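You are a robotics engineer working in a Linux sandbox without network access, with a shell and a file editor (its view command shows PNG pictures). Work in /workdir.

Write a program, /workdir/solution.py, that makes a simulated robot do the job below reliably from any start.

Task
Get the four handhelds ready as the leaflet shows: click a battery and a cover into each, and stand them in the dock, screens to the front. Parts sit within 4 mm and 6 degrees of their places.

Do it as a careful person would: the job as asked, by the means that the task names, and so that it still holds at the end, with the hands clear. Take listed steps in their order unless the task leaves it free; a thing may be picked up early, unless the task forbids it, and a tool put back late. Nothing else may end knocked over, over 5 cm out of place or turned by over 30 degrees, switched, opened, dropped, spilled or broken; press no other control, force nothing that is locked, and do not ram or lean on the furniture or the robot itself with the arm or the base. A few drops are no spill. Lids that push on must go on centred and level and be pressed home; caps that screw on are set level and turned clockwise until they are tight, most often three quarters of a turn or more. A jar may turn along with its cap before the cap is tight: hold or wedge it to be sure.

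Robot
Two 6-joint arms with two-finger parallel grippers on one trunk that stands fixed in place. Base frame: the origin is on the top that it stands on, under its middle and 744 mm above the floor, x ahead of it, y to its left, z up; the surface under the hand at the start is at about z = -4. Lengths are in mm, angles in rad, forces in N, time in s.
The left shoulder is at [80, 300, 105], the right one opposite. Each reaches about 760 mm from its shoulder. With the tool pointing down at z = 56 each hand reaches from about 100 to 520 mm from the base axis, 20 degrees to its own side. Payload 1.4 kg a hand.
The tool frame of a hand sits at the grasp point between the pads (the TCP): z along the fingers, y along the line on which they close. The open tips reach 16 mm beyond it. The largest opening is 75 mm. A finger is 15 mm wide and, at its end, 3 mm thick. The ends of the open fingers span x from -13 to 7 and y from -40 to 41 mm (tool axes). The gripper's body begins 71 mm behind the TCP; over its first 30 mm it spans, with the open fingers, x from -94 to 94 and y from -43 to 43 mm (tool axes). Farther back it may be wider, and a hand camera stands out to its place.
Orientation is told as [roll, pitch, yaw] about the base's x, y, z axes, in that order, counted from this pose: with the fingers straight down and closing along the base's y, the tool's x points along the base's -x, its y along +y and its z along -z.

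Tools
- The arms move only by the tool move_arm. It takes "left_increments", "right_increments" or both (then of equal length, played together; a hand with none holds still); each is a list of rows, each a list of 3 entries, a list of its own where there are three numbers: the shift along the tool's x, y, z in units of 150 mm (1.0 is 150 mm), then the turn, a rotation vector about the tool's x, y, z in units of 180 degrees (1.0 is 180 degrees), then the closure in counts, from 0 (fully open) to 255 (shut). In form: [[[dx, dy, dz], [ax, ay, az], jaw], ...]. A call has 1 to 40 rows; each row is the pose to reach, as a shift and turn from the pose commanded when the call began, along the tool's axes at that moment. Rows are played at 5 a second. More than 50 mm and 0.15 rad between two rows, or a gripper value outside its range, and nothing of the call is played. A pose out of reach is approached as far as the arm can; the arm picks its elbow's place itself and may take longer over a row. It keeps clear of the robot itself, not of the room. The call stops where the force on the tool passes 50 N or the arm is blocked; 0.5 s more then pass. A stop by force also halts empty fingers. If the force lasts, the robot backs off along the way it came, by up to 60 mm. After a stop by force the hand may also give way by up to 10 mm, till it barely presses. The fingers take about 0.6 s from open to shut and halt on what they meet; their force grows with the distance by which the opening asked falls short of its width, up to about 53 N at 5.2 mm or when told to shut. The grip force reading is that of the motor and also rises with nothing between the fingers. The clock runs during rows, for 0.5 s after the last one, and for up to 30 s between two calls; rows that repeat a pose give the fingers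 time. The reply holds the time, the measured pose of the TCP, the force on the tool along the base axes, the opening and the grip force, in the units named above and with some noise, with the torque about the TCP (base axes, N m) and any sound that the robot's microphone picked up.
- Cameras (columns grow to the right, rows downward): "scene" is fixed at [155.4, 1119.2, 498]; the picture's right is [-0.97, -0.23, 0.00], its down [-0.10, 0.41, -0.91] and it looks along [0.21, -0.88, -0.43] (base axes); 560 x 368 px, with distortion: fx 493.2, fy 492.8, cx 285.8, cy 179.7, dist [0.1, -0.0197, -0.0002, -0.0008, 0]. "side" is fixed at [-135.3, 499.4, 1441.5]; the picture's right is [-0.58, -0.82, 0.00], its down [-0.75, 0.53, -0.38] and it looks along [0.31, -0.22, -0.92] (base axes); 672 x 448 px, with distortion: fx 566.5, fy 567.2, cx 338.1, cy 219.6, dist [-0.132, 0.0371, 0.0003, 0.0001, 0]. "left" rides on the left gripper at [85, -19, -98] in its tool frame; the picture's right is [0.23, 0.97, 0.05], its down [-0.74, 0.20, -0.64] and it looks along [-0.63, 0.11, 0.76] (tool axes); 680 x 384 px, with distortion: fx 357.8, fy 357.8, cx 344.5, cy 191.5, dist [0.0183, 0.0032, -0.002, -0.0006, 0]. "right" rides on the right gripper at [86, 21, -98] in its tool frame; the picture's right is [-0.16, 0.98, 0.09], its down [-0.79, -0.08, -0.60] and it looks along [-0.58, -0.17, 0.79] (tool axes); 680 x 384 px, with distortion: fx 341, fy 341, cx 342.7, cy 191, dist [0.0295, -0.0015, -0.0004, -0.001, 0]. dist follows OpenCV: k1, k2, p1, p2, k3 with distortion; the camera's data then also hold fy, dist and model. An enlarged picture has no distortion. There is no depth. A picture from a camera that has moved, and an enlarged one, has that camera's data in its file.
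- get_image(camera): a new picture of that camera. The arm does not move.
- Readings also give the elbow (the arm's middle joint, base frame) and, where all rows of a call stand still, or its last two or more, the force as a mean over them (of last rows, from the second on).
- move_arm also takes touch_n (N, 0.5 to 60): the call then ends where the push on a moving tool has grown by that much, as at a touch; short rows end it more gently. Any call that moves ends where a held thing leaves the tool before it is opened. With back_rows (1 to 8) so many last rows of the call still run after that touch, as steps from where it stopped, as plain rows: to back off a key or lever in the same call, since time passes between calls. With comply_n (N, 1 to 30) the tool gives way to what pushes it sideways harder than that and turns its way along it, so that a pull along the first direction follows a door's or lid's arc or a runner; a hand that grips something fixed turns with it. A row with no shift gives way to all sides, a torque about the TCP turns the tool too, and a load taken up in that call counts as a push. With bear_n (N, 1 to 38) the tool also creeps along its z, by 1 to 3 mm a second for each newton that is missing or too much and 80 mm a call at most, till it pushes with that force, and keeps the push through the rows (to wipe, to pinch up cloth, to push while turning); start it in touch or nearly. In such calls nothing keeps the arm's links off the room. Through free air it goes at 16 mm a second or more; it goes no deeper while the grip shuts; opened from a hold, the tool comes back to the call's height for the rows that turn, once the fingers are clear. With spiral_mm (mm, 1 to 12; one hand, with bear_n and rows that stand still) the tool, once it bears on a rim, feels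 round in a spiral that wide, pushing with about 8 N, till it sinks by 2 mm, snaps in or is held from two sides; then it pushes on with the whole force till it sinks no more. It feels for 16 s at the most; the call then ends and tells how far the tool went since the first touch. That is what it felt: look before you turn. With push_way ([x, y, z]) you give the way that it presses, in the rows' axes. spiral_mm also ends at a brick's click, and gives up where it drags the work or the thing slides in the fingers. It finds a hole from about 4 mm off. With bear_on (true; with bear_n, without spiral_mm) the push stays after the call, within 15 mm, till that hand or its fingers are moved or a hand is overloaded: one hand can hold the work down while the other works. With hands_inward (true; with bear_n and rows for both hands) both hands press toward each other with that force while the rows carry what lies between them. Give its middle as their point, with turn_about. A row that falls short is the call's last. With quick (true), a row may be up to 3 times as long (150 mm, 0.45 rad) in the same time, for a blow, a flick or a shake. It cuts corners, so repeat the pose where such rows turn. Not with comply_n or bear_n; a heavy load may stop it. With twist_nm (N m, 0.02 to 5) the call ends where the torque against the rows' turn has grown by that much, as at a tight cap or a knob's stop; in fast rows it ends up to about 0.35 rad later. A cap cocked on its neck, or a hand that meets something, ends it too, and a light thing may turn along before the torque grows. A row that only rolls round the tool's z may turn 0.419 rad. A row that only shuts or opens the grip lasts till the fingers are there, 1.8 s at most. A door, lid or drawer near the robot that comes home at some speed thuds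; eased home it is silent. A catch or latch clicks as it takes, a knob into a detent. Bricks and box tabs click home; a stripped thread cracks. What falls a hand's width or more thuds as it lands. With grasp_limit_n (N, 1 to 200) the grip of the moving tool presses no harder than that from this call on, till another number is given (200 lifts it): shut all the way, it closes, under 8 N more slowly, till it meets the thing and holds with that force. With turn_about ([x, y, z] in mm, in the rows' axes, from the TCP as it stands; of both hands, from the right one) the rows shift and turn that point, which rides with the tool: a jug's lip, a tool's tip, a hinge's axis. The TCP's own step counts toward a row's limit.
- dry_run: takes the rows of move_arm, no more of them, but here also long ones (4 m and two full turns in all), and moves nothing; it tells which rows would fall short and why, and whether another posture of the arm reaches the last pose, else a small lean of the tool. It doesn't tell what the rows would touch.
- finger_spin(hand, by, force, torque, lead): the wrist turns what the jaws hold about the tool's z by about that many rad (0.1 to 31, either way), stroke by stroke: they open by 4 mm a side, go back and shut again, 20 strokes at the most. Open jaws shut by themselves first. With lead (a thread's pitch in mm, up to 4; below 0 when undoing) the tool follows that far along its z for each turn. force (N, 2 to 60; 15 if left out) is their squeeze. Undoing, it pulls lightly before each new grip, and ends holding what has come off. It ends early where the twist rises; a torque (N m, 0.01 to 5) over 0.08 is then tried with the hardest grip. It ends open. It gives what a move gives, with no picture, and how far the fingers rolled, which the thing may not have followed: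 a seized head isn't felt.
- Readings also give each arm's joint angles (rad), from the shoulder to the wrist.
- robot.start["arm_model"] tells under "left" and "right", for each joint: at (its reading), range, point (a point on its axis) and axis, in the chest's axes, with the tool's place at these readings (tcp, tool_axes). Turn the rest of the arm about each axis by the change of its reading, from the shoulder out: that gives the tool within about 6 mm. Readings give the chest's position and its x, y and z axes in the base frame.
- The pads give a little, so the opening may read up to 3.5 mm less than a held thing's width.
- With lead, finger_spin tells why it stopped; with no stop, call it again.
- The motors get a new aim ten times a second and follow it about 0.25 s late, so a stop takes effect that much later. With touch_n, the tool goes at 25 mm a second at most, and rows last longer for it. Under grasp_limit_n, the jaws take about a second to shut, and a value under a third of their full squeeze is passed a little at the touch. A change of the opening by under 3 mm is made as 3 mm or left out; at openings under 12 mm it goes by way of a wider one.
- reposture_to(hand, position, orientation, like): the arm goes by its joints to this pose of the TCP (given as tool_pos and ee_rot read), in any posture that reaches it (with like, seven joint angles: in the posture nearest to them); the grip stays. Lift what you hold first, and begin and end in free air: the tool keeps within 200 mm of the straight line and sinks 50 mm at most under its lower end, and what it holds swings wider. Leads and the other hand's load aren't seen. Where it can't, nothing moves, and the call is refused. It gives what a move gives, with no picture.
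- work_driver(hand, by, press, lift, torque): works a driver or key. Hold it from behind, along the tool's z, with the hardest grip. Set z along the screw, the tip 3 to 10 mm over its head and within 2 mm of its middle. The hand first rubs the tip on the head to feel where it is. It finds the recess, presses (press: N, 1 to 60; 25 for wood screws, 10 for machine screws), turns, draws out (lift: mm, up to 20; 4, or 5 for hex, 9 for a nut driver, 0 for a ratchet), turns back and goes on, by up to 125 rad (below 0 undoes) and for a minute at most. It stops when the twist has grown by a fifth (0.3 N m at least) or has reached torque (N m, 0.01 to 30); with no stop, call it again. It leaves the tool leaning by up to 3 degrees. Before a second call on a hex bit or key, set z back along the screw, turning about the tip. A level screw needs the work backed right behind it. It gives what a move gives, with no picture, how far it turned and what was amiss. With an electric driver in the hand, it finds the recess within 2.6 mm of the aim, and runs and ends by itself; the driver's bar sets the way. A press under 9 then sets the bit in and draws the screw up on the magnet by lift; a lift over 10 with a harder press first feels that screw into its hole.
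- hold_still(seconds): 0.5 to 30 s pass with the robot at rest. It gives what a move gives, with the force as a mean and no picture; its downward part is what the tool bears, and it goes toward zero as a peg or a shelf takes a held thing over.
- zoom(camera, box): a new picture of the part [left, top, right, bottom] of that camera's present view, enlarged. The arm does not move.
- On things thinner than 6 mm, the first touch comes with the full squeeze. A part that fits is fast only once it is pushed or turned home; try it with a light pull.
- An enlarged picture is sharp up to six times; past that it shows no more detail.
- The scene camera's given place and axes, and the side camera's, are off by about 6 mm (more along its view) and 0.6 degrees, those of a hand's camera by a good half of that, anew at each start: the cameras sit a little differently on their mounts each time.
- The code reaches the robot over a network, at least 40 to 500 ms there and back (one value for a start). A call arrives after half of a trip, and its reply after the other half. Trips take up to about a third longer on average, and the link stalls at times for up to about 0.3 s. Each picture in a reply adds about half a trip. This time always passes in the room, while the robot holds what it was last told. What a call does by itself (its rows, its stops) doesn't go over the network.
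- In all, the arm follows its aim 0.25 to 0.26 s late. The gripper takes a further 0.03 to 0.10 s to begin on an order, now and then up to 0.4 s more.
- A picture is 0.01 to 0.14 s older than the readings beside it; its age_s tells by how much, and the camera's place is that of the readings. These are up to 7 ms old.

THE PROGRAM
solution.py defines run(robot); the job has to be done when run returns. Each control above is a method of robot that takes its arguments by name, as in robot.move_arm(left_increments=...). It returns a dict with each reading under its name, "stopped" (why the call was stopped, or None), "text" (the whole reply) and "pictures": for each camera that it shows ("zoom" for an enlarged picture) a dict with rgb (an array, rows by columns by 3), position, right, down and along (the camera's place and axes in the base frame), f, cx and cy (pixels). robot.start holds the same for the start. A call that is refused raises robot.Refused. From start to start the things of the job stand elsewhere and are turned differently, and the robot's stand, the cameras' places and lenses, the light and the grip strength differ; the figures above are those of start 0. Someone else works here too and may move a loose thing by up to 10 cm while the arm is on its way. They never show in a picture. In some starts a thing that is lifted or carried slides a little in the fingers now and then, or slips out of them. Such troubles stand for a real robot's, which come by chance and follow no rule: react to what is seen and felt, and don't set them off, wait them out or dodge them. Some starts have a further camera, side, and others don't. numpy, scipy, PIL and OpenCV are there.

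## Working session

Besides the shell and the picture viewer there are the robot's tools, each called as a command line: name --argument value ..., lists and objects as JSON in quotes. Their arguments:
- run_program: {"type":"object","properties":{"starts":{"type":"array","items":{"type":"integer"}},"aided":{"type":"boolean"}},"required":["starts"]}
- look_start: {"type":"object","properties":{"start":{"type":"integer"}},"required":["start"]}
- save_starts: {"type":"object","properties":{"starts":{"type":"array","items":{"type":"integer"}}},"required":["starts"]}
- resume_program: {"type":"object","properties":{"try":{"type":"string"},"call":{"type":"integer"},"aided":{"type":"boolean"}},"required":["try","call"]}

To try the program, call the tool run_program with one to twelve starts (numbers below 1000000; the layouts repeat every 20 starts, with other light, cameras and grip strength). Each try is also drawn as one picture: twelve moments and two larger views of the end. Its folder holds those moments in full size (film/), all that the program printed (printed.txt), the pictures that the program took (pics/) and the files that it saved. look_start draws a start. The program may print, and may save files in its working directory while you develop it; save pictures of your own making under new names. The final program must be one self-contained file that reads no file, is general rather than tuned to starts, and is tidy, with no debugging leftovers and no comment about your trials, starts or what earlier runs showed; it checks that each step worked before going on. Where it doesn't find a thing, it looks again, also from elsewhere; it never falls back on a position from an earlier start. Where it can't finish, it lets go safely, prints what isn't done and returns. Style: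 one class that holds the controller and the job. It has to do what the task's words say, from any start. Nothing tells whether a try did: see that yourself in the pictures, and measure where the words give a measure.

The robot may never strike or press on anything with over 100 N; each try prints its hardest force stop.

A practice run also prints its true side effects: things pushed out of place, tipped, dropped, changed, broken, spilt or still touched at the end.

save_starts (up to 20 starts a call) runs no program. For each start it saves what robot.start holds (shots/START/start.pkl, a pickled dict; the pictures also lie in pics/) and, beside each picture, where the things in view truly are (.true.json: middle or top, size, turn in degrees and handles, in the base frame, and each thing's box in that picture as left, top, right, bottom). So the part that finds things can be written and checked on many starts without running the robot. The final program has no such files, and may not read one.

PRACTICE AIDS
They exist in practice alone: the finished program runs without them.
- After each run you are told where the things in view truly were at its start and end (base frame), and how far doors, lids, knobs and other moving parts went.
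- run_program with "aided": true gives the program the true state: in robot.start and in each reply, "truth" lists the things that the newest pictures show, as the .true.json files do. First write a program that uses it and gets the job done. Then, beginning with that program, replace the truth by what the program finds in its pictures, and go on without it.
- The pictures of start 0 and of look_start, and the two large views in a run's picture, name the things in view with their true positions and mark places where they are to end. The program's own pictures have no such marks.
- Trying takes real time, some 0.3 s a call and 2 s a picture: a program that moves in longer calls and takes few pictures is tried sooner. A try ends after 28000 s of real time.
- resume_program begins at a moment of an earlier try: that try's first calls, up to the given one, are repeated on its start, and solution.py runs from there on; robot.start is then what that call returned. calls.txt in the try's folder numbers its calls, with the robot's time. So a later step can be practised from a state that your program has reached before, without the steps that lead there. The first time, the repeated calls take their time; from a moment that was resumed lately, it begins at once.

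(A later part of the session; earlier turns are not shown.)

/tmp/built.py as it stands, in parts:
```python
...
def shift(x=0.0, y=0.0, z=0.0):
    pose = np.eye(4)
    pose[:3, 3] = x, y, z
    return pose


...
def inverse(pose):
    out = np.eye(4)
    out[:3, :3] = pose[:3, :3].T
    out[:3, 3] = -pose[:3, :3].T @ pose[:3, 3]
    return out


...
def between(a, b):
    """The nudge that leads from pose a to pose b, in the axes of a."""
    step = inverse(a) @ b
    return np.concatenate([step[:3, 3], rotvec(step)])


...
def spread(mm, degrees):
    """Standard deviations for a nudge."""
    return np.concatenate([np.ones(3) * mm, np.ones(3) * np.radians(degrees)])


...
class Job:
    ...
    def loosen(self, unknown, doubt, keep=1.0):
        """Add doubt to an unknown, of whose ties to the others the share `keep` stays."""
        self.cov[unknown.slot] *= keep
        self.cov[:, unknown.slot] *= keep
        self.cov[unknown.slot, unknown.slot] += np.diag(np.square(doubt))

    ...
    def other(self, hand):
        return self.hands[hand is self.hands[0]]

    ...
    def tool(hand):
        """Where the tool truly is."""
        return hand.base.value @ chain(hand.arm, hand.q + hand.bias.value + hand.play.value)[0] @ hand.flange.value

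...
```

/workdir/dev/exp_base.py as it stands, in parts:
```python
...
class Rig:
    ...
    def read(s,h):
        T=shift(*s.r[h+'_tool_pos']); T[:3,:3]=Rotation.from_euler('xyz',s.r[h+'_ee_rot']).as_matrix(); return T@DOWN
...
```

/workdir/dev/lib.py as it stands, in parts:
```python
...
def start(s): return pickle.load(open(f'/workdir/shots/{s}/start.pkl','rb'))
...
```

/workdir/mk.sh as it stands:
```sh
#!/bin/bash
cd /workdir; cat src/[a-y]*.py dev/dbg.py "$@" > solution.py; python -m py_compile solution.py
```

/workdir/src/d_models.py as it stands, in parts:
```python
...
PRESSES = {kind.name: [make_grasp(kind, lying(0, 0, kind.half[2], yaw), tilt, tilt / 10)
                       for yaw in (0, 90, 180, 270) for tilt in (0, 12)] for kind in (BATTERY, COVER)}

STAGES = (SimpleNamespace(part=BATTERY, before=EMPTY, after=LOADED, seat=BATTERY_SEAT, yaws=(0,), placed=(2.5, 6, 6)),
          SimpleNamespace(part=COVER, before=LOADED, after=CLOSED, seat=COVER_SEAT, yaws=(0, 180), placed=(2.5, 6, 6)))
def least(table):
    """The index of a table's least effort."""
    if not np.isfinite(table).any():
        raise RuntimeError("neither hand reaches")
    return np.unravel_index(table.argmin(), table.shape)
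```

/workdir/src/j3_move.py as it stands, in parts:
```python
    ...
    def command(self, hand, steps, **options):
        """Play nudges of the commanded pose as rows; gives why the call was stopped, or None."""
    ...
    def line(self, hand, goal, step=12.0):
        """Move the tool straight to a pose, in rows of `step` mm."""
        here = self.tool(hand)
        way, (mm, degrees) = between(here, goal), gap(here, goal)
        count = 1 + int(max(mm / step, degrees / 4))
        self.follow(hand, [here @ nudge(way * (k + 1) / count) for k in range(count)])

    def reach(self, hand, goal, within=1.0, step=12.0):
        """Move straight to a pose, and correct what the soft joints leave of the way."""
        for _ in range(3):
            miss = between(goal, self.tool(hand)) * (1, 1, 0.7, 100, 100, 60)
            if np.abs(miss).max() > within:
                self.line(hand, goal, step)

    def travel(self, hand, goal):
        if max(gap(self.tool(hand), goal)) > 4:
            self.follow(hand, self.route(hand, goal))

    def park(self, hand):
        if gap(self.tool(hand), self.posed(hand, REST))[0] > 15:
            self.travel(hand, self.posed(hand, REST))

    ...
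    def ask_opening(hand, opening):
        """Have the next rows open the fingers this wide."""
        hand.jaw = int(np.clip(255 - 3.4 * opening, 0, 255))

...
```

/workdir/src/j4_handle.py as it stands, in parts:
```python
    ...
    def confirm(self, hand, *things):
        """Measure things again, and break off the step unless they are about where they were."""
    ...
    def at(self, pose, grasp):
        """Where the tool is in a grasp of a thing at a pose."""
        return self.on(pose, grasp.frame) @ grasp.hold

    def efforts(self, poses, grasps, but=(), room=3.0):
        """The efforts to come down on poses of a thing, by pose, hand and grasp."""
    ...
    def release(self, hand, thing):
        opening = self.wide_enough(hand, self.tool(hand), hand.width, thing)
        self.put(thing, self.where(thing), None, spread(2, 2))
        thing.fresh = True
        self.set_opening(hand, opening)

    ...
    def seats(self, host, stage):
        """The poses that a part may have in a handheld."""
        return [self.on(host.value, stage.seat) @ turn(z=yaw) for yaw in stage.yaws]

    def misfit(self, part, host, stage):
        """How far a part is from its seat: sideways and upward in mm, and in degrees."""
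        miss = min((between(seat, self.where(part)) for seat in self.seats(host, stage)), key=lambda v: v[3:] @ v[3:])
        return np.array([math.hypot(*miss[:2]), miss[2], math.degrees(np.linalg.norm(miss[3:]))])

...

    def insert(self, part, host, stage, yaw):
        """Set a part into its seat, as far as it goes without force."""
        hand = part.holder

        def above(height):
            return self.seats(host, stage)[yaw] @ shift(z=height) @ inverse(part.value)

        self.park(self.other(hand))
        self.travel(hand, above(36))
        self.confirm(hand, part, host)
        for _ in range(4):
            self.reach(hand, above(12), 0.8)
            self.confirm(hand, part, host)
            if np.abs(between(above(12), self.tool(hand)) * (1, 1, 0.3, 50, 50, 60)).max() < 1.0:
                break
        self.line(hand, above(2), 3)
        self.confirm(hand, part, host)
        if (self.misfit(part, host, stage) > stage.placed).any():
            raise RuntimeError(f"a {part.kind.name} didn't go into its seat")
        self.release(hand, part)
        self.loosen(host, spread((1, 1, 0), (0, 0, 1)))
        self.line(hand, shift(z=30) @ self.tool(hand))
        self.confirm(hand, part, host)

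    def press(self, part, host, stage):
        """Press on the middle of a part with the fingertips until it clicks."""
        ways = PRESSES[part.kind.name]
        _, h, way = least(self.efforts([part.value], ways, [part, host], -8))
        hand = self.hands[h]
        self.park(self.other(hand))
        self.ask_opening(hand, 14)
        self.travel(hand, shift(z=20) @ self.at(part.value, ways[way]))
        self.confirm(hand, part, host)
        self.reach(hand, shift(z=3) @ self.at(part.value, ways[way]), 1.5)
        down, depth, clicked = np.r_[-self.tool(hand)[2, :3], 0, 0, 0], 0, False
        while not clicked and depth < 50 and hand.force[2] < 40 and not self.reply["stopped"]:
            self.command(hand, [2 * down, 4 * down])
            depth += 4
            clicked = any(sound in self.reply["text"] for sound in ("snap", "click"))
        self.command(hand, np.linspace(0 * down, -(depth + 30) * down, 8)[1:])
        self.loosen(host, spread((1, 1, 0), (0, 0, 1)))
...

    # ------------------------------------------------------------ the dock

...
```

```bash
cd /workdir && cat dev/dbg.py dev/e5.py dev/sim.py dev/lib.py dev/vw.py dev/rp.py dev/fe.py dev/ho.py
```

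```text
import pickle
np.set_printoptions(precision=2,suppress=True,linewidth=200)
DEG=np.array([1,1,1,57.3,57.3,57.3])
class Rec:
    def __init__(s,robot): s.r=robot; s.start=robot.start; s.Refused=robot.Refused; s.log=[]; s.job=None; s.truth=robot.start.get('truth')
    def __getattr__(s,name):
        def call(**kw):
            snap=pickle.dumps({k:v for k,v in s.job.snapshot().items()}) if name=='get_image' else None
            r=getattr(s.r,name)(**kw); s.log.append((name,kw,dict(r),snap))
            if r.get('truth'): s.truth=r['truth']
            return r
        return call
def _snapshot(s):
    return dict(cov=s.cov.astype(np.float32) if 0 else None,values=[u.value for u in s.unknowns],cams={h.name:s.where(h.camera) for h in s.hands},tools={h.name:s.tool(h) for h in s.hands},scale=s.scale,things=[(t.kind.name,s.where(t),t.holder and t.holder.name) for t in s.things])
Job.snapshot=_snapshot
def extra(r): return [l for l in r['text'].split('\n') if not l.startswith(('left_','right_','chest','clock','left joints','right joints'))]
def show(job,things=None):
    for t in sorted(things or job.things,key=lambda t:t.kind.name):
        P=job.where(t); print('   ',t.kind.name,P[:3,3].round(1),round(heading(P),1),round(lean(P),1))
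def run(robot):
    rec=Rec(robot); job=rec.job=Job(rec)
    try: exp(job)
    finally: pickle.dump((robot.start,rec.log),open('log.pkl','wb'))
def _name(a):
    if isinstance(a,SimpleNamespace):
        if hasattr(a,'kind'): return a.kind.name.split()[-1][:4]+('H' if a.kind in HANDHELDS else '')+str(JOB[0].where(a)[:3,3].round().astype(int).tolist())
        if hasattr(a,'jaw'): return a.name[0].upper()
        if hasattr(a,'hold'): return 'g(%d,%d,y%d)'%(heading(a.frame),round(-math.degrees(math.atan2(-a.hold[0,2],-a.hold[2,2]))),a.frame[1,3])
        return ''
    if isinstance(a,np.ndarray) and a.shape==(4,4): return str(a[:3,3].round().astype(int).tolist()+[round(heading(a))])
    return str(a) if isinstance(a,(int,np.integer,str)) else ''
JOB=[None]
def _trace(n):
    f=getattr(Job,n)
    def g(s,*a,**k):
        JOB[0]=s; print(f'#{len(s.robot.log)} t{s.reply["clock"]:.0f}',n.upper(),*[_name(x) for x in a]); return f(s,*a,**k)
    setattr(Job,n,g)
for _n in 'pick lay_down insert press hand_over stand search'.split():
    if hasattr(Job,_n): _trace(_n)
_cmd=Job.command
def _command(s,h,steps,**k):
    try: return _cmd(s,h,steps,**k)
    finally:
        e=extra(s.reply)
        if e or np.linalg.norm(h.force)>9: print(f'   #{len(s.robot.log)}',h.name[0],'F',h.force,'z %.1f'%s.tool(h)[2,3],'op',h.opening,*e)
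Job.command=_command
_fit=fit_shape; FITS=[]
def fit_shape(view,shape,*a,**k):
    f=_fit(view,shape,*a,**k); FITS.append((shape,f)); return f
_mis=Job.misfit
def _misfit(s,*a):
    m=_mis(s,*a)
    if m[0]<15: print('   misfit',m)
    return m
Job.misfit=_misfit
_trk=Job.track
def _track(s,view):
    JOB[0]=s; FITS.clear(); held=[(t,t.value) for t in s.things if t.holder]; _trk(s,view)
    if view.missed: print(f'   #{len(s.robot.log)} missed',*map(_name,view.missed))
    for t,v in held:
        if t not in view.found: print(f'   #{len(s.robot.log)} held not seen by',view.hand.name,[(round(f.score,2),round(f.amount)) for sh,f in FITS if sh is t.kind.shape])
        elif gap(v,t.value)[0]>1.5 or gap(v,t.value)[1]>1.2: print(f'   #{len(s.robot.log)} slid',(between(v,t.value)*DEG).round(1))
    return view
Job.track=_track
_dis=Job.discover
def _discover(s,view,kind,fit):
    JOB[0]=s; _dis(s,view,kind,fit)
    if len(s.fence)>1: print(f'   #{len(s.robot.log)} discover',kind.name,_name(s.in_room(view,fit.pose)),'lean %.0f score %.2f'%(lean(s.in_room(view,fit.pose)),fit.score))
Job.discover=_discover
def exp(s):
    try: s.run()
    finally: show(s)
# planner only: ideal arms, no pictures
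from lib import *
exec(open('/workdir/dev/dbg.py').read())
import io,contextlib
EXTRA=json.load(open('/workdir/dev/leaf.json')) if os.path.exists('/workdir/dev/leaf.json') else {}
class Ideal:
    def __init__(s,n):
        s.start=start(n%40); s.log=[]; s.r={k:v for k,v in s.start.items() if k!='pictures'}; s.r['text']='heard: snap'; s.r['stopped']=None; s.least=999; s.T=truth(n)
        s.leaf=([t for t in s.T if t['name']=='leaflet']+[EXTRA.get(str(n%20))])[0]
    def move_arm(s,**kw):
        s.log.append(0); s.r=dict(s.r)
        for h in s.job.hands:
            rows=kw.get(h.name+'_increments')
            if not rows: continue
            T0=Job.reading(s.r,h); prev=T0; assert len(rows)<=40
            for row in rows:
                T=T0@nudge(np.r_[np.array(row[0])*150,np.array(row[1])*np.pi]); g=gap(prev,T); assert g[0]<50 and g[1]<8.5,g; prev=T
                if s.leaf:
                    B=s.job.balls(h,joints_of(h.arm,inverse(h.arm.foot)@T),h.opening,s.job.load(h)); L=s.leaf; a,b,c=L['size']; P=np.abs(apply(inverse(lying(*L['centre'][:2],L['centre'][2]-c/2,L['yaw'])),B[:,:3]))
                    e=np.c_[P[:,0]-a/2,(P[:,1]*c+P[:,2]*b/2-b*c/2)/math.hypot(c,b/2),P[:,2]-c]; d=(np.linalg.norm(np.maximum(e,0),axis=1)+np.minimum(e.max(1),0)-B[:,3]).min()
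                    if d<s.least: s.least=d; s.when=len(s.log)
            s.r[h.name+'_tool_pos']=T[:3,3]; s.r[h.name+'_ee_rot']=Rotation.from_matrix((T@DOWN)[:3,:3]).as_euler('xyz'); s.r['clock']+=len(rows)/5+.8
            s.r[h.name+'_opening']=75-row[2]/3.4 if row[2]<255 else h.want
        return s.r
    def hold_still(s,**k): return s.r
class SJ(Job):
    def survey(s):
        T=s.robot.T; s.size.value[0]=[t['size'][0]/360 for t in T if 'dock' in t['name']][0]; rng=np.random.default_rng(s.n)
        for t in T:
            k={'handheld':EMPTY,'battery':BATTERY,'battery cover':COVER,'charging dock':DOCK}.get(t['name'])
            if k: s.things.append(s.new_thing(k,tpose(t)@turn(z=rng.uniform(0,360) if s.n>=20 and k is BATTERY else 180*rng.integers(2) if s.n>=20 and k is EMPTY else 0)))
            if k is EMPTY: s.floor.value[0]=t['foot_top_z'][0]
        for h in s.hands:
            h.bias.value=np.radians(rng.normal(0,1,6)*[0,.3,.3,2,1.5,2]); h.base.value=h.base.value@shift(np.degrees(h.bias.value[3])*3.9)@turn(y=-1)
        corners = [apply(frame, LATTICE * half)[:, :2] for frame, half in s.solids(s.things)]
        s.fence = ConvexHull(np.concatenate(corners + [rectangle(-100, 200, -420, 420)])).equations
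        R=np.full((2*int(CHART_HALF[1]/3)+1,2*int(CHART_HALF[0]/3)+1),5,np.float32)
        for k in (EMPTY,BATTERY,COVER,DOCK):
            P=np.concatenate([apply(f,LATTICE*(h+14))[:,:2] for f,h in s.solids(s.of_kind(k))]); C=cv2.boxPoints(cv2.minAreaRect(((P-CHART_MIDDLE)/3+np.array(R.shape[::-1])//2).astype(np.float32))); cv2.fillConvexPoly(R,C.astype(np.int32),60)
        s.roughness=R
        for h in s.hands: s.park(h)
    def look(s,h): return SimpleNamespace(found=list(s.things),missed=[],hand=h)
    def scan(s,*a,**k): pass
    def grip(s,h,t,g): h.want=g.width*s.scale; Job.grip(s,h,t,g)
    def release(s,h,t):
        Job.release(s,h,t)
def one(n,verbose=False):
    r=Ideal(n); job=r.job=SJ(r); job.n=n; out=io.StringIO(); t0=time.time(); res='ok'
    with contextlib.redirect_stdout(out):
        try: job.run()
        except Exception as e:
            import traceback; res=repr(e); traceback.print_exc(file=out)
    txt='\n'.join(l for l in out.getvalue().split('\n') if not l.startswith('   '))
    if verbose: print(txt)
    print(n,res,'docked',sum(map(job.docked,job.of_kind(CLOSED))),'calls',len(r.log),'t %.0f cpu %.0f'%(r.r['clock'],time.time()-t0),'relays',txt.count('LAY_DOWN L batt'),txt.count('LAY_DOWN R cove'),'other',txt.count('LAY_DOWN')-txt.count('LAY_DOWN L batt')-txt.count('LAY_DOWN R cove'),'overs',txt.count('HAND_OVER'),'setbacks',txt.count('etback'),'leaf %.0f'%r.least,getattr(r,'when',''),flush=True)
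    return job
if __name__=='__main__':
    for n in sys.argv[1:]: one(int(n),len(sys.argv)==2)
import pickle, json, glob, sys, os, time
_src=''.join(open(f).read() for f in sorted(glob.glob('/workdir/src/*.py')))
open('/tmp/built.py','w').write(_src); exec(compile(_src,'/tmp/built.py','exec'))
np.set_printoptions(precision=2,suppress=True,linewidth=200)
sys.path.insert(0,'/workdir/dev')
from mont import mont
def start(s): return pickle.load(open(f'/workdir/shots/{s}/start.pkl','rb'))
def truth(s):
    T={}
    for f in glob.glob(f'/workdir/shots/{s%20}/pics/*.true.json')+glob.glob(f'/workdir/shots/{s%20+20}/pics/*.true.json'):
        for t in json.load(open(f))['things']:
            if not any(k[0]==t['name'] and abs(k[1][0]-t['centre'][0])+abs(k[1][1]-t['centre'][1])<30 for k in T): T[(t['name'],tuple(t['centre']))]=t
    return list(T.values())
def tpose(t):
    T=lying(*t['centre'],t['yaw'])
    if t['name']=='charging dock': T[2,3]=t['foot_top_z'][0]
    return T
def draw(view,items,k=2,gamma=.7):
    o=cv2.resize(np.clip(view.rgb,0,255).astype(np.uint8)[...,::-1],None,fx=k,fy=k,interpolation=cv2.INTER_CUBIC)
    o=(255*(o/255.)**gamma).astype(np.uint8)
    cs,_=cv2.findContours(cv2.resize(view.free,None,fx=k,fy=k,interpolation=0),cv2.RETR_LIST,1); cv2.drawContours(o,cs,-1,(255,0,255),1)
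    for it in items:
        sh,T=it[:2]; i,P,px,n,w=edges_in(view,sh,T,it[3] if len(it)>3 else ())
        for p in px: cv2.circle(o,tuple(np.rint(((p+.5)*k-.5)*16).astype(int)),12,(0,255,0),-1,cv2.LINE_AA,4)
        if len(it)>2 and len(px): cv2.putText(o,it[2],tuple((px.mean(0)*k).astype(int)),0,0.5,(255,255,0),2)
    return o
def show(job):
    for t in sorted(job.things,key=lambda t:t.kind.name):
        P=job.where(t); print('   ',t.kind.name,P[:3,3].round(1),round(heading(P),1),round(lean(P),1),np.sqrt(np.diag(job.cov)[t.slot])[:3].round(1))
# vw.py run idx... : pictures with the belief before each
from lib import *
K={k.name:k for k in (BATTERY,COVER,EMPTY,LOADED,CLOSED,DOCK)}
def loadlog(run):
    f=glob.glob(f'/workdir/runs/{run}*/log.pkl'); return pickle.load(open(sorted(f,key=len)[0],'rb'))
if __name__=='__main__':
    st,log=loadlog(sys.argv[1]); ims=[]; ids=[i for i,l in enumerate(log) if l[0]=='get_image']
    a=[x for x in sys.argv[2:] if x[0]!='+']; raw='+raw' in sys.argv
    for i in a:
        i=int(i); i=ids[i] if i<0 else max(j for j in ids if j<i)
        n,kw,r,snap=log[i]; sn=pickle.loads(snap); v=make_view(r['pictures'][kw['camera']])
        o=draw(v,[] if raw else [(K[k].shape,scaled(inverse(sn['cams'][kw['camera']])@P,1/sn['scale'])) for k,P,h in sn['things']]); cv2.putText(o,f'{i+1} {kw["camera"]}',(5,25),0,.9,(0,0,255),2); ims.append(o)
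    mont(ims,'/workdir/dev/m1.png',2 if len(ims)>1 else 1,0.55 if len(ims)>1 else 1)
# replay a logged run with the run's own solution.py (or current src with cur=True), up to call n
import pickle,glob,sys,io,contextlib
sys.path.insert(0,'/workdir/dev')
class Stop(BaseException): pass
def replay(run,n=10**9,cur=False,quiet=True):
    d=sorted(glob.glob(f'/workdir/runs/{run}*'),key=len)[0]; st,log=pickle.load(open(d+'/log.pkl','rb'))
    path='/workdir/solution.py' if cur else d+'/solution.py'; G={}; exec(compile(open(path).read(),path,'exec'),G)
    class R:
        start=st; k=0
        class Refused(Exception): pass
        def __getattr__(s,name):
            def call(**kw):
                if s.k>=min(n,len(log)): raise Stop
                l=log[s.k]; s.k+=1
                if l[0]!=name or set(l[1])!=set(kw): print('DIVERGED at',s.k); raise Stop
                return l[2]
            return call
    rec=G['Rec'](R()); job=rec.job=G['Job'](rec)
    try:
        with contextlib.redirect_stdout(io.StringIO()) if quiet else contextlib.nullcontext(): G['exp'](job)
    except Stop: pass
    except Exception as e: print('EXC',repr(e))
    G['job']=G['s']=job; G['log']=log; G['start_']=st
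    src=open('/workdir/dev/lib.py').read(); exec('import pickle,json,glob,sys,time\n'+src[src.index('np.set_print'):src.index('def show')],G)
    return G
from sim import *
for n in range(20):
    r=Ideal(n); s=r.job=SJ(r); s.n=n; L=r.leaf
    if not L: continue
    with contextlib.redirect_stdout(io.StringIO()): s.survey()
    a,b,c=L['size']; P=apply(lying(*L['centre'][:2],L['centre'][2]-c/2,L['yaw']),[(x*a/2,y*b/2,c*(1-abs(y))) for x in np.linspace(-1,1,21) for y in np.linspace(-1,1,21)])
    d=(P[:,:2]@s.fence[:,:2].T+s.fence[:,2]).max(1)-.36*P[:,2]; print(n,d.min().round(),P[d.argmin()].round(),'start',round(r.least))
from sim import *
from sim import _name
r=Ideal(3); s=r.job=SJ(r); s.n=3
with contextlib.redirect_stdout(io.StringIO()): s.survey()
for h in s.hands: h.bias.value*=0
for t in s.of_kind(EMPTY): t.kind=CLOSED
t=s.of_kind(CLOSED)[0]; A,B=s.hands; t.holder=A
ar=[s.surroundings(h,[t],alone=True) for h in s.hands]
for gi in (0,2,12,14):
  gA=BACK_GRASPS[gi]; t.value=inverse(s.at(ORIGIN,gA)); print('A',_name(gA))
  for gB in FRONT_GRASPS[:3]:
    O=[]
    for _ in range(6000):
        v=np.r_[s.random.uniform((150,-150,110),(380,150,260)),s.random.normal(0,28,2),s.random.uniform(-180,180)]
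        P=shift(*v[:3])@turn(x=-90)@turn(*v[3:5])@turn(z=v[5]); T=P@inverse(t.value),s.at(P,gB)
        sp=min(slack(h.arm,s.joints(h,shift(*P[:3,2]*a)@x)) for h,x,k in zip(s.hands,T,(55,-55)) for a in (0,k))
        if sp>8:
            bs=[s.balls(h,s.joints(h,x),75,s.load(h)) for h,x in zip(s.hands,T)]; c=np.minimum(*[s.clearance(b,a) for b,a in zip(bs,ar)])
            O.append(np.r_[sp,v,c,apart(bs[0][-len(bs[1]):],bs[1])])
    O=np.array(O); ok=O[(O[:,7]>25)&(O[:,8]>15)&(O[:,9]>0)]; print('  B',_name(gB),len(O),len(ok)); print(ok[np.argsort(-ok[:,0])[:3]].round())
```

```bash
cd /workdir && ./mk.sh dev/e5.py && echo built
```

```text
built
```

run_program --starts '[3]' --aided true

```text
start 3: the program crashed; ended at 142 s after 72 calls; force stops 0; side effects: battery is still touched; picture: runs/010_start3/film.png
truly, at the start (base frame, mm): charging dock middle [457.0, 53.0, 22.0], turned -89.0 degrees; handheld middle [273.0, 197.0, 6.0], turned -99.0 degrees; handheld middle [271.0, 121.0, 6.0], turned 80.0 degrees; handheld middle [273.0, 28.0, 6.0], turned 85.0 degrees; handheld middle [266.0, -49.0, 6.0], turned 91.0 degrees; battery middle [233.0, 393.0, 2.0], turned 104.0 degrees; battery cover middle [251.0, -210.0, 1.0], turned 74.0 degrees; battery middle [234.0, 321.0, 2.0], turned 96.0 degrees; battery cover middle [257.0, -299.0, 1.0], turned 53.0 degrees; battery middle [339.0, 380.0, 2.0], turned 61.0 degrees; battery cover middle [340.0, -215.0, 1.0], turned 90.0 degrees; battery middle [321.0, 310.0, 2.0], turned 96.0 degrees; battery cover middle [365.0, -294.0, 1.0], turned -150.0 degrees; cover tray middle [299.0, -254.0, -4.0], turned -85.0 degrees; battery tray middle [282.0, 353.0, -4.0], turned -95.0 degrees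; leaflet middle [529.0, 472.0, 127.0], turned -85.0 degrees
truly, at the end (base frame, mm): charging dock middle [457.0, 53.0, 22.0], turned -89.0 degrees; handheld middle [273.0, 197.0, 6.0], turned -99.0 degrees; handheld middle [270.0, 120.0, 6.0], turned 80.0 degrees; handheld middle [273.0, 28.0, 6.0], turned 85.0 degrees; handheld middle [266.0, -49.0, 6.0], turned 91.0 degrees; battery middle [233.0, 393.0, 2.0], turned 104.0 degrees; battery cover middle [251.0, -210.0, 1.0], turned 74.0 degrees; battery middle [234.0, 321.0, 2.0], turned 96.0 degrees; battery cover middle [257.0, -299.0, 1.0], turned 53.0 degrees; battery middle [270.0, 120.0, 25.0], turned 80.0 degrees; battery cover middle [340.0, -215.0, 1.0], turned 90.0 degrees; battery middle [273.0, 28.0, 23.0], turned 85.0 degrees; battery cover middle [365.0, -294.0, 1.0], turned -150.0 degrees; handheld tray middle [264.0, 73.0, -4.0], turned -89.0 degrees; cover tray middle [299.0, -254.0, -4.0], turned -85.0 degrees; teal t-shirt middle [326.0, -515.0, 31.0], its own corners (two of the hem, then the upper outer ends) [[311.0, -482.0, -3.0], [299.0, -506.0, -3.0], [349.0, -586.0, -4.0], [252.0, -421.0, -4.0]], the middle of its top edge [351.0, -459.0, -2.0], 19% lying open
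   #4 missed handH[275, 188, 11]
#36 t94 PICK L batt[339, 370, 7] g(-90,0,y5)
#46 t111 INSERT batt[340, 372, 52] handH[269, 113, 10]  0
   misfit [0.13 5.9  0.24]
   misfit [0.36 8.22 0.22]
#57 t122 PICK L batt[320, 301, 6] g(-90,0,y5)
#64 t132 INSERT batt[322, 301, 52] handH[270, 20, 10]  0
   misfit [0.05 6.36 0.26]
    battery [270.1  20.2  26.5] 84.8 0.7
    battery [233.4 312.3   5.8] 95.3 0.1
    battery [232.  384.7   5.6] 104.1 0.2
    battery [268.  112.6  28.2] 79.4 0.3
    cover [ 252.1 -307.2    4.3] 52.0 0.0
    cover [ 246.4 -217.6    4.2] 73.6 0.0
    cover [ 336.2 -223.8    4.2] 89.3 0.1
    cover [ 360.7 -303.3    4.2] 29.2 0.0
    dock [454.5  43.1  -5.1] -88.9 0.2
    empty handheld [270.1  20.    9.4] 84.7 0.6
    empty handheld [268.3 112.6   9.2] 79.3 0.2
    empty handheld [262.2 -56.5   9.9] 90.1 0.4
    empty handheld [270.8 189.4   9.4] -98.9 0.4
Traceback (most recent call last):
  File "solution.py", line 1421, in run
    try: exp(job)
         ~~~^^^^^
  File "solution.py", line 1470, in exp
    try: s.run()
         ~~~~~^^
  File "solution.py", line 1391, in run
    self.fit_next(stage)
    ~~~~~~~~~~~~~^^^^^^^
  File "solution.py", line 1171, in fit_next
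    return self.insert(held, hosts[host], stage, yaw)
           ~~~~~~~~~~~^^^^^^^^^^^^^^^^^^^^^^^^^^^^^^^
  File "solution.py", line 1435, in g
    JOB[0]=s; print(f'#{len(s.robot.log)} t{s.reply["clock"]:.0f}',n.upper(),*[_name(x) for x in a]); return f(s,*a,**k)
                                                                                                             ~^^^^^^^^^^
  File "solution.py", line 1203, in insert
    raise RuntimeError(f"a {part.kind.name} didn't go into its seat")
RuntimeError: a battery didn't go into its seat
```

```bash
cd /workdir && cat runs/010_start3/printed.txt | head -40; cat runs/008_start3/printed.txt | tail -80; cd dev && export OMP_NUM_THREADS=1 OPENBLAS_NUM_THREADS=1 && python vw.py 010 52 54 57 72
```

```text
   #4 missed handH[275, 188, 11]
#36 t94 PICK L batt[339, 370, 7] g(-90,0,y5)
#46 t111 INSERT batt[340, 372, 52] handH[269, 113, 10]  0
   misfit [0.13 5.9  0.24]
   misfit [0.36 8.22 0.22]
#57 t122 PICK L batt[320, 301, 6] g(-90,0,y5)
#64 t132 INSERT batt[322, 301, 52] handH[270, 20, 10]  0
   misfit [0.05 6.36 0.26]
    battery [270.1  20.2  26.5] 84.8 0.7
    battery [233.4 312.3   5.8] 95.3 0.1
    battery [232.  384.7   5.6] 104.1 0.2
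    battery [268.  112.6  28.2] 79.4 0.3
    cover [ 252.1 -307.2    4.3] 52.0 0.0
    cover [ 246.4 -217.6    4.2] 73.6 0.0
    cover [ 336.2 -223.8    4.2] 89.3 0.1
    cover [ 360.7 -303.3    4.2] 29.2 0.0
    dock [454.5  43.1  -5.1] -88.9 0.2
    empty handheld [270.1  20.    9.4] 84.7 0.6
    empty handheld [268.3 112.6   9.2] 79.3 0.2
    empty handheld [262.2 -56.5   9.9] 90.1 0.4
    empty handheld [270.8 189.4   9.4] -98.9 0.4
Traceback (most recent call last):
  File "solution.py", line 1421, in run
    try: exp(job)
         ~~~^^^^^
  File "solution.py", line 1470, in exp
    try: s.run()
         ~~~~~^^
  File "solution.py", line 1391, in run
    self.fit_next(stage)
    ~~~~~~~~~~~~~^^^^^^^
  File "solution.py", line 1171, in fit_next
    return self.insert(held, hosts[host], stage, yaw)
           ~~~~~~~~~~~^^^^^^^^^^^^^^^^^^^^^^^^^^^^^^^
  File "solution.py", line 1435, in g
    JOB[0]=s; print(f'#{len(s.robot.log)} t{s.reply["clock"]:.0f}',n.upper(),*[_name(x) for x in a]); return f(s,*a,**k)
True
36   corr [-0.96  0.43 -0.88  0.2   0.02 -0.21] F [ 0.  -0.4  1.2] op 52.0 0.0 []
37   corr [ 0.56  0.22  1.49 -0.33  0.05 -0.1 ] F [1.4 0.  0.9] op 52.0 0.1 []
38   corr [ 0.15 -0.43  1.08 -0.32 -0.01 -0.1 ] F [-1.1  0.4 -1.1] op 52.0 0.0 []
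39   corr [ 0.3   0.51  0.94  0.08 -0.05 -0.21] F [-0.5 -0.5 -0.5] op 52.0 0.1 []
True
41   corr [-1.11  0.04 -1.48  0.08 -0.24 -0.24] F [ 0.3 -0.4  1.5] op 52.0 0.2 []
42   corr [ 0.75  0.27  0.53  0.06 -0.02  0.04] F [ 2.6 -0.7  0.5] op 52.0 0.1 []
True
43 at [ 1.14  0.39  0.16  0.01  0.04 -0.03] F [ 2.6 -0.7  0.5] op 52.0 0.1 []
44 shut [0.14 0.28 0.15 0.01 0.03 0.08] F [-1.   0.2 -0.2] op 35.6 21.7 []
pred [-0.28 -0.15  0.15 -0.03 -0.01  0.08]
True grip [-0.08 -0.63 -0.4   0.31  0.31  0.07]
True True grip [-0.08 -0.64 -0.39  0.23  0.28  0.08]
49   corr [ 2.59 -0.69 -2.31 -0.09 -0.06 -0.08] F [0.8 0.2 0.5] op 35.6 21.6 []
50   corr [ 0.15  0.34  1.03  0.06  0.29 -0.37] F [-3.6  1.6 -1.6] op 35.6 21.7 []
True True
51 seen [ 0.25  0.17  0.64  0.08  0.13 -0.25] F [-3.6  1.6 -1.6] op 35.6 21.7 []
52   corr [-0.51 -0.19  0.34  0.09  0.01  0.04] F [-2.8  1.9 -1.2] op 35.6 21.5 []
53   corr [ 0.1  -0.1   1.75 -0.1   0.29  0.03] F [-3.2  2.  -0.4] op 35.6 21.7 []
True True
54 seen [-0.1   0.08  1.58 -0.07  0.24 -0.06] F [-3.2  2.  -0.4] op 35.6 21.7 []
55 down [-0.48 -0.09 -7.43 -0.08  0.35 -0.06] F [ 0.  -0.4  1.1] op 35.6 21.2 []
56 down [-0.81  0.47 -6.13 -0.08  0.35 -0.18] F [-0.4  1.3  4.6] op 35.6 22.0 []
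57 down [-0.66  0.15 -4.92 -0.08  0.35 -0.06] F [ 2.6 -2.1 11.1] op 35.6 21.2 []
58 down [-0.13 -0.24 -3.32 -0.08  0.36 -0.07] F [ 0.5  0.3 13.9] op 35.6 22.2 []
59 down [-0.45  0.44  0.26  0.09  0.37 -0.18] F [ 1.4 -0.9 11.4] op 35.6 21.6 ['heard: snap']
60 seen [-0.08  0.16 -0.36  0.17  0.35 -0.18] F [ 1.4 -0.9 11.4] op 35.6 21.6 ['heard: snap']
True True rel [ 0.11  0.03 11.1   0.35  0.17  0.19]
61 push [ 0.63 -0.45  0.66  0.17  0.24 -0.07] F [ 2.3 -0.7 21.3] op 35.6 22.4 []
62 push [ 2.15  0.79  1.67  0.09  0.52 -0.07] F [ 1.5 -1.  24.1] op 35.6 22.0 []
63 push [ 2.49  1.12  3.18 -0.04  0.75 -0.19] F [ 2.9 -1.8 28.4] op 35.6 21.7 []
64 push [ 2.93  1.45  5.19 -0.17  0.91 -0.19] F [ 3.5 -2.  30.6] op 35.6 22.3 []
65 push [ 3.23  1.51  5.68  0.06  0.93 -0.19] F [ 4.5 -2.9 36.2] op 35.6 21.9 []
66 seen [ 0.4   0.19 -0.06  0.44 -0.06 -0.27] F [ 4.5 -2.9 36.2] op 35.6 21.9 []
True True rel [ 0.06  0.39 10.81 -0.06  0.44  0.27]
67 back [-1.93 -1.43 -5.76  0.75 -0.68 -0.15] F [-0.6  0.7  4.8] op 35.6 21.5 []
True True rel [-0.05  0.7  12.19  0.2   0.09  0.19]
slack -6.974477328910169
True
74   corr [ 0.61  0.27  0.07 -0.28  0.01  0.1 ] F [-0.2  0.8  1.6] op 51.6 0.1 []
75   corr [ 0.48 -0.24  0.27 -0.29  0.01  0.22] F [0.1 1.1 0.1] op 51.6 0.1 []
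76   corr [ 0.08  0.23  0.43  0.07 -0.08 -0.19] F [ 0.9 -0.3 -0.3] op 51.6 0.1 []
77   corr [-0.09  0.02 -0.07  0.07 -0.07 -0.19] F [-0.1 -0.9 -2.6] op 51.6 0.0 []
True
79   corr [ 0.48 -0.2  -1.32 -0.06 -0.13 -0.06] F [-0.1 -0.5  1.7] op 51.6 0.0 []
80   corr [0.74 0.83 0.46 0.01 0.5  0.22] F [-2.3 -0.2 -1.8] op 51.6 0.2 []
True
81 at [1.17 0.47 0.07 0.03 0.58 0.24] F [-2.3 -0.2 -1.8] op 51.6 0.2 []
82 shut [ 0.26 -0.21  0.47  0.17  0.13  0.24] F [ 0.  -0.6 -0.1] op 35.6 22.2 []
pred [ 0.27 -0.3   0.48 -0.13 -0.17  0.24]
True grip [-0.08 -0.01  0.27 -0.05  0.17  0.04]
True True grip [-0.06 -0.16 -3.12 -1.8   0.22 -0.  ]
87   corr [ 0.69  0.64 -0.64 -0.33 -0.06  0.07] F [-0.1  0.5  0.8] op 35.2 21.1 []
88   corr [ 0.8   0.57  0.83 -0.17  0.18 -0.05] F [-1.4  0.9  0. ] op 35.2 20.6 []
True True
89 seen [ 1.43 -0.18  0.63  0.08  0.14  0.21] F [-1.4  0.9  0. ] op 35.2 20.6 []
90   corr [ 0.51 -0.2   0.59  0.08  0.14  0.21] F [-3.   2.1 -0.3] op 35.2 20.8 []
91   corr [ 0.25 -0.58  0.49 -0.03  0.13 -0.2 ] F [-2.4  2.2 -1.8] op 35.2 20.6 []
True True
92 seen [ 0.6  -0.54  0.58  0.18  0.12 -0.12] F [-2.4  2.2 -1.8] op 35.2 20.6 []
93 down [-0.01 -0.58 -9.04  0.13  0.   -0.12] F [0.3 0.  0.4] op 35.2 20.6 []
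94 down [ 0.1  -0.22 -6.86  0.25  0.01 -0.13] F [ 0.9 -2.6  3.8] op 35.2 21.2 []
95 down [ 0.88 -0.62 -5.05  0.35  0.13 -0.08] F [ 4.  -2.   8.5] op 35.2 20.8 []
96 down [ 1.12 -0.49 -3.87  0.58  0.26 -0.15] F [ 3.2 -1.1 11.2] op 35.2 20.8 []
97 down [ 1.15 -0.78 -3.07  0.57  0.32 -0.15] F [ 1.8 -0.7 14.6] op 35.2 20.7 []
98 seen [ 0.14  0.12 -4.19  0.75  0.22 -0.4 ] F [ 1.8 -0.7 14.6] op 35.2 20.7 []
True True rel [-0.16  0.08 14.95  0.22  0.74  0.42]
99 push [ 0.47  0.01 -2.99  0.8   0.34 -0.46] F [ 3.8 -1.4 18.2] op 35.2 20.6 []
100 push [ 0.48  0.18  0.02  1.04  0.25 -0.46] F [ 3.4 -1.3 20. ] op 35.2 20.8 ['heard: snap']
101 push [ 1.17  0.45  1.26  1.04  0.25 -0.46] F [ 3.9 -0.4 21.8] op 35.2 20.8 []
102 push [ 1.76  1.01  2.36  1.02  0.48 -0.46] F [ 1.7  0.5 24.1] op 35.2 20.5 []
103 push [ 2.23  1.48  3.68  0.9   0.64 -0.58] F [ 4.7  0.3 28.1] op 35.2 21.0 []
104 push [ 3.03  1.77  6.82  0.89  0.76 -0.59] F [ 3.7  1.8 29.8] op 35.4 21.3 []
105 push [ 3.31  1.76  7.32  1.    0.83 -0.59] F [ 5.5  0.  34.7] op 35.4 21.1 []
106 push [ 3.76  1.96  8.82  1.16  1.01 -0.6 ] F [ 7.8  0.  40.2] op 35.4 21.3 []
107 seen [ 0.76 -0.56 -0.35 -0.73 -0.26 -0.5 ] F [ 7.8  0.  40.2] op 35.4 21.3 []
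True True rel [-0.29  0.66 11.17 -0.23 -0.75  0.48]
108 back [-2.38 -2.53 -9.   -0.96 -0.98 -0.35] F [-3.   2.6 -1. ] op 35.4 20.9 []
True True rel [-0.13  0.6  12.58  0.21 -0.71  0.44]
```

View /workdir/dev/m1.png

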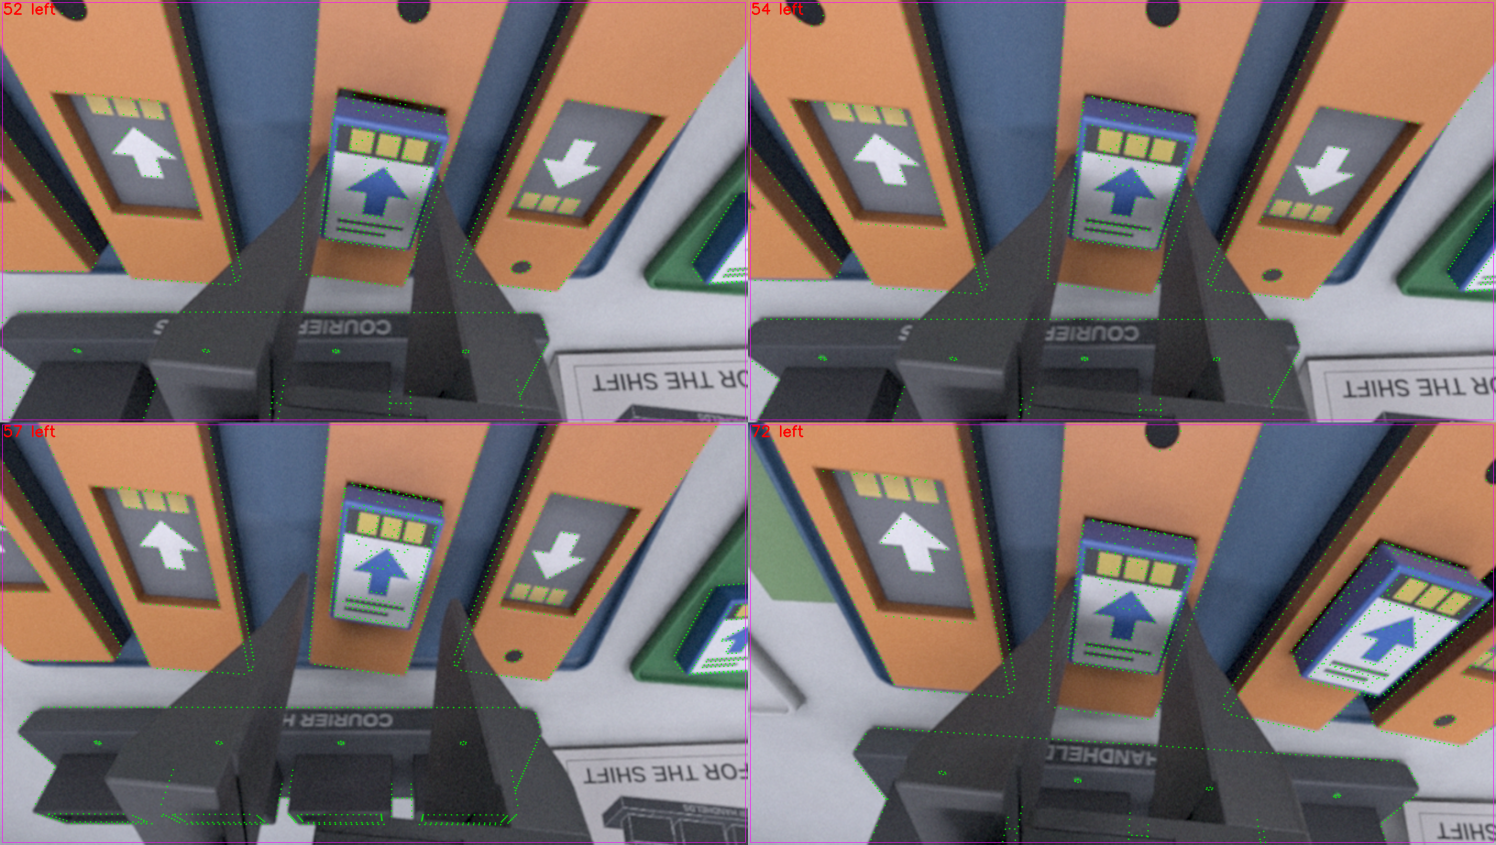

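```bash
cd /workdir && python - <<'E'
import re
p='src/j4_handle.py'; s=open(p).read()
a=s.index('    def insert(self'); b=s.index('    # ------------------------------------------------------------ the dock')
new='''    def insert(self, part, host, stage, yaw):
        """Line a held part up with its seat and push it in."""
        hand = part.holder

        def above(height):
            return self.seats(host, stage)[yaw] @ shift(z=height) @ inverse(part.value)

        self.park(self.other(hand))
        self.travel(hand, above(36))
        self.confirm(hand, part, host)
        for _ in range(4):
            self.reach(hand, above(12), 0.8)
            self.confirm(hand, part, host)
            if np.abs(between(above(12), self.tool(hand)) * (1, 1, 0.3, 50, 50, 60)).max() < 1.0:
                break
        clicked = self.push(hand, 12, 30)
        self.release(hand, part)
        self.line(hand, shift(z=30) @ self.tool(hand))
        self.check_seat(hand, part, host, stage, clicked)

    def press(self, part, host, stage):
        """Press with the fingertips on the middle of a part that lies on its seat."""
        ways = PRESSES[part.kind.name]
        _, h, way = least(self.efforts([part.value], ways, [part, host], -8))
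        hand = self.hands[h]
        self.park(self.other(hand))
        self.ask_opening(hand, 14)
        self.travel(hand, shift(z=20) @ self.at(part.value, ways[way]))
        self.confirm(hand, part, host)
        self.reach(hand, shift(z=3) @ self.at(part.value, ways[way]), 1.5)
        clicked = self.push(hand, 0, 40)
        self.line(hand, shift(z=25) @ self.tool(hand))
        self.check_seat(hand, part, host, stage, clicked)

    def push(self, hand, stroke, force):
        """Push down until there is a click or the force is reached, and ease off to `stroke` mm below the start."""
        down, depth, clicked = np.r_[-self.tool(hand)[2, :3], 0, 0, 0], 0, False
        while not clicked and depth < 60 and hand.force[2] < force:
            if self.command(hand, [2 * down, 4 * down]):
                return False
            depth += 4
            clicked = any(sound in self.reply["text"] for sound in ("snap", "click"))
        self.command(hand, np.linspace(0 * down, (stroke - depth) * down, 5)[1:])
        return clicked

    def check_seat(self, hand, part, host, stage, clicked):
        """See that a part is home, and from then on take it as one with its handheld."""
        self.loosen(host, spread((1, 1, 0), (0, 0, 1)))
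        part.fresh = True
        self.confirm(hand, part, host)
        if (self.misfit(part, host, stage) > (3, 2.8 if clicked else 1.8, 4)).any():
            raise RuntimeError(f"a {part.kind.name} didn't click in")
        self.things.remove(part)
        host.kind, host.firm = stage.after, True

'''
open(p,'w').write(s[:a]+new+s[b:])
p='src/d_models.py'; s=open(p).read()
s=s.replace('placed=(2.5, 6, 6)','placed=(2.5, 11, 6)'); open(p,'w').write(s)
E
./mk.sh dev/e5.py
```

```text
(no output)
```

run_program --starts '[3]' --aided true

```text
start 3: the program crashed; ended at 129 s after 60 calls; force stops 0; side effects: the hand isn't clear of battery; picture: runs/011_start3/film.png
truly, at the start (base frame, mm): charging dock middle [457.0, 53.0, 22.0], turned -89.0 degrees; handheld middle [273.0, 197.0, 6.0], turned -99.0 degrees; handheld middle [271.0, 121.0, 6.0], turned 80.0 degrees; handheld middle [273.0, 28.0, 6.0], turned 85.0 degrees; handheld middle [266.0, -49.0, 6.0], turned 91.0 degrees; battery middle [233.0, 393.0, 2.0], turned 104.0 degrees; battery cover middle [251.0, -210.0, 1.0], turned 74.0 degrees; battery middle [234.0, 321.0, 2.0], turned 96.0 degrees; battery cover middle [257.0, -299.0, 1.0], turned 53.0 degrees; battery middle [339.0, 380.0, 2.0], turned 61.0 degrees; battery cover middle [340.0, -215.0, 1.0], turned 90.0 degrees; battery middle [321.0, 310.0, 2.0], turned 96.0 degrees; battery cover middle [365.0, -294.0, 1.0], turned -150.0 degrees; cover tray middle [299.0, -254.0, -4.0], turned -85.0 degrees; battery tray middle [282.0, 353.0, -4.0], turned -95.0 degrees; leaflet middle [529.0, 472.0, 127.0], turned -85.0 degrees
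truly, at the end (base frame, mm): charging dock middle [457.0, 53.0, 22.0], turned -89.0 degrees; handheld middle [272.0, 197.0, 6.0], turned -99.0 degrees; handheld middle [269.0, 126.0, 6.0], turned 80.0 degrees; handheld middle [273.0, 28.0, 6.0], turned 85.0 degrees; handheld middle [266.0, -49.0, 6.0], turned 91.0 degrees; battery middle [233.0, 393.0, 2.0], turned 104.0 degrees; battery cover middle [251.0, -210.0, 1.0], turned 74.0 degrees; battery middle [234.0, 321.0, 2.0], turned 96.0 degrees; battery cover middle [257.0, -299.0, 1.0], turned 53.0 degrees; battery middle [269.0, 126.0, 21.0], turned 80.0 degrees; battery cover middle [340.0, -215.0, 1.0], turned 90.0 degrees; battery middle [321.0, 310.0, 2.0], turned 96.0 degrees; battery cover middle [365.0, -294.0, 1.0], turned -150.0 degrees; handheld tray middle [264.0, 73.0, -4.0], turned -89.0 degrees; cover tray middle [299.0, -254.0, -4.0], turned -85.0 degrees; teal t-shirt middle [326.0, -515.0, 31.0], its own corners (two of the hem, then the upper outer ends) [[311.0, -482.0, -3.0], [299.0, -506.0, -3.0], [349.0, -586.0, -4.0], [252.0, -421.0, -4.0]], the middle of its top edge [351.0, -459.0, -2.0], 19% lying open
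#36 t95 PICK L batt[344, 372, 7] g(-90,0,y5)
#45 t111 INSERT batt[344, 372, 52] handH[275, 115, 10]  0
   #52 l F [ 2.7 -1.1 12.9] z 37.0 op 35.4
   #53 l F [ 3.2 -1.4 20.5] z 35.8 op 35.4
   #54 l F [ 2.1 -0.9 27.5] z 33.9 op 35.4
   #55 l F [ 1.6 -1.  29.7] z 31.3 op 35.4
   #56 l F [ 4.7 -3.2 39.7] z 30.6 op 35.4
   #57 l F [-1.8  1.8  8.8] z 36.3 op 35.4
   #58 l F [-0.7  0.4  9.1] z 36.6 op 50.2
   misfit [0.43 4.64 0.36]
    battery [325.7 302.3   6.2] 96.1 0.1
    battery [239.3 313.7   6.2] 95.4 0.1
    battery [237.8 385.8   6. ] 104.2 0.1
    battery [273.6 119.5  24.8] 79.9 0.0
    cover [ 258.8 -305.2    4.6] 52.1 0.0
    cover [ 253.  -215.6    4.4] 73.7 0.0
    cover [ 342.8 -221.8    4.5] 89.4 0.0
    cover [ 367.4 -301.2    4.6] 29.2 0.0
    dock [460.7  45.1  -4.8] -88.8 0.2
    empty handheld [276.9 191.    9.7] -98.8 0.4
    empty handheld [276.2  21.9   9.8] 84.7 0.5
    empty handheld [274.  119.2   9.5] 79.6 0.2
    empty handheld [269.  -54.7   9.8] 90.3 0.2
Traceback (most recent call last):
  File "solution.py", line 1428, in run
    try: exp(job)
         ~~~^^^^^
  File "solution.py", line 1477, in exp
    try: s.run()
         ~~~~~^^
  File "solution.py", line 1398, in run
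    self.fit_next(stage)
    ~~~~~~~~~~~~~^^^^^^^
  File "solution.py", line 1171, in fit_next
    return self.insert(held, hosts[host], stage, yaw)
           ~~~~~~~~~~~^^^^^^^^^^^^^^^^^^^^^^^^^^^^^^^
  File "solution.py", line 1442, in g
    JOB[0]=s; print(f'#{len(s.robot.log)} t{s.reply["clock"]:.0f}',n.upper(),*[_name(x) for x in a]); return f(s,*a,**k)
                                                                                                             ~^^^^^^^^^^
  File "solution.py", line 1203, in insert
    self.check_seat(hand, part, host, stage, clicked)
    ~~~~~~~~~~~~~~~^^^^^^^^^^^^^^^^^^^^^^^^^^^^^^^^^^
  File "solution.py", line 1236, in check_seat
    raise RuntimeError(f"a {part.kind.name} didn't click in")
RuntimeError: a battery didn't click in
```

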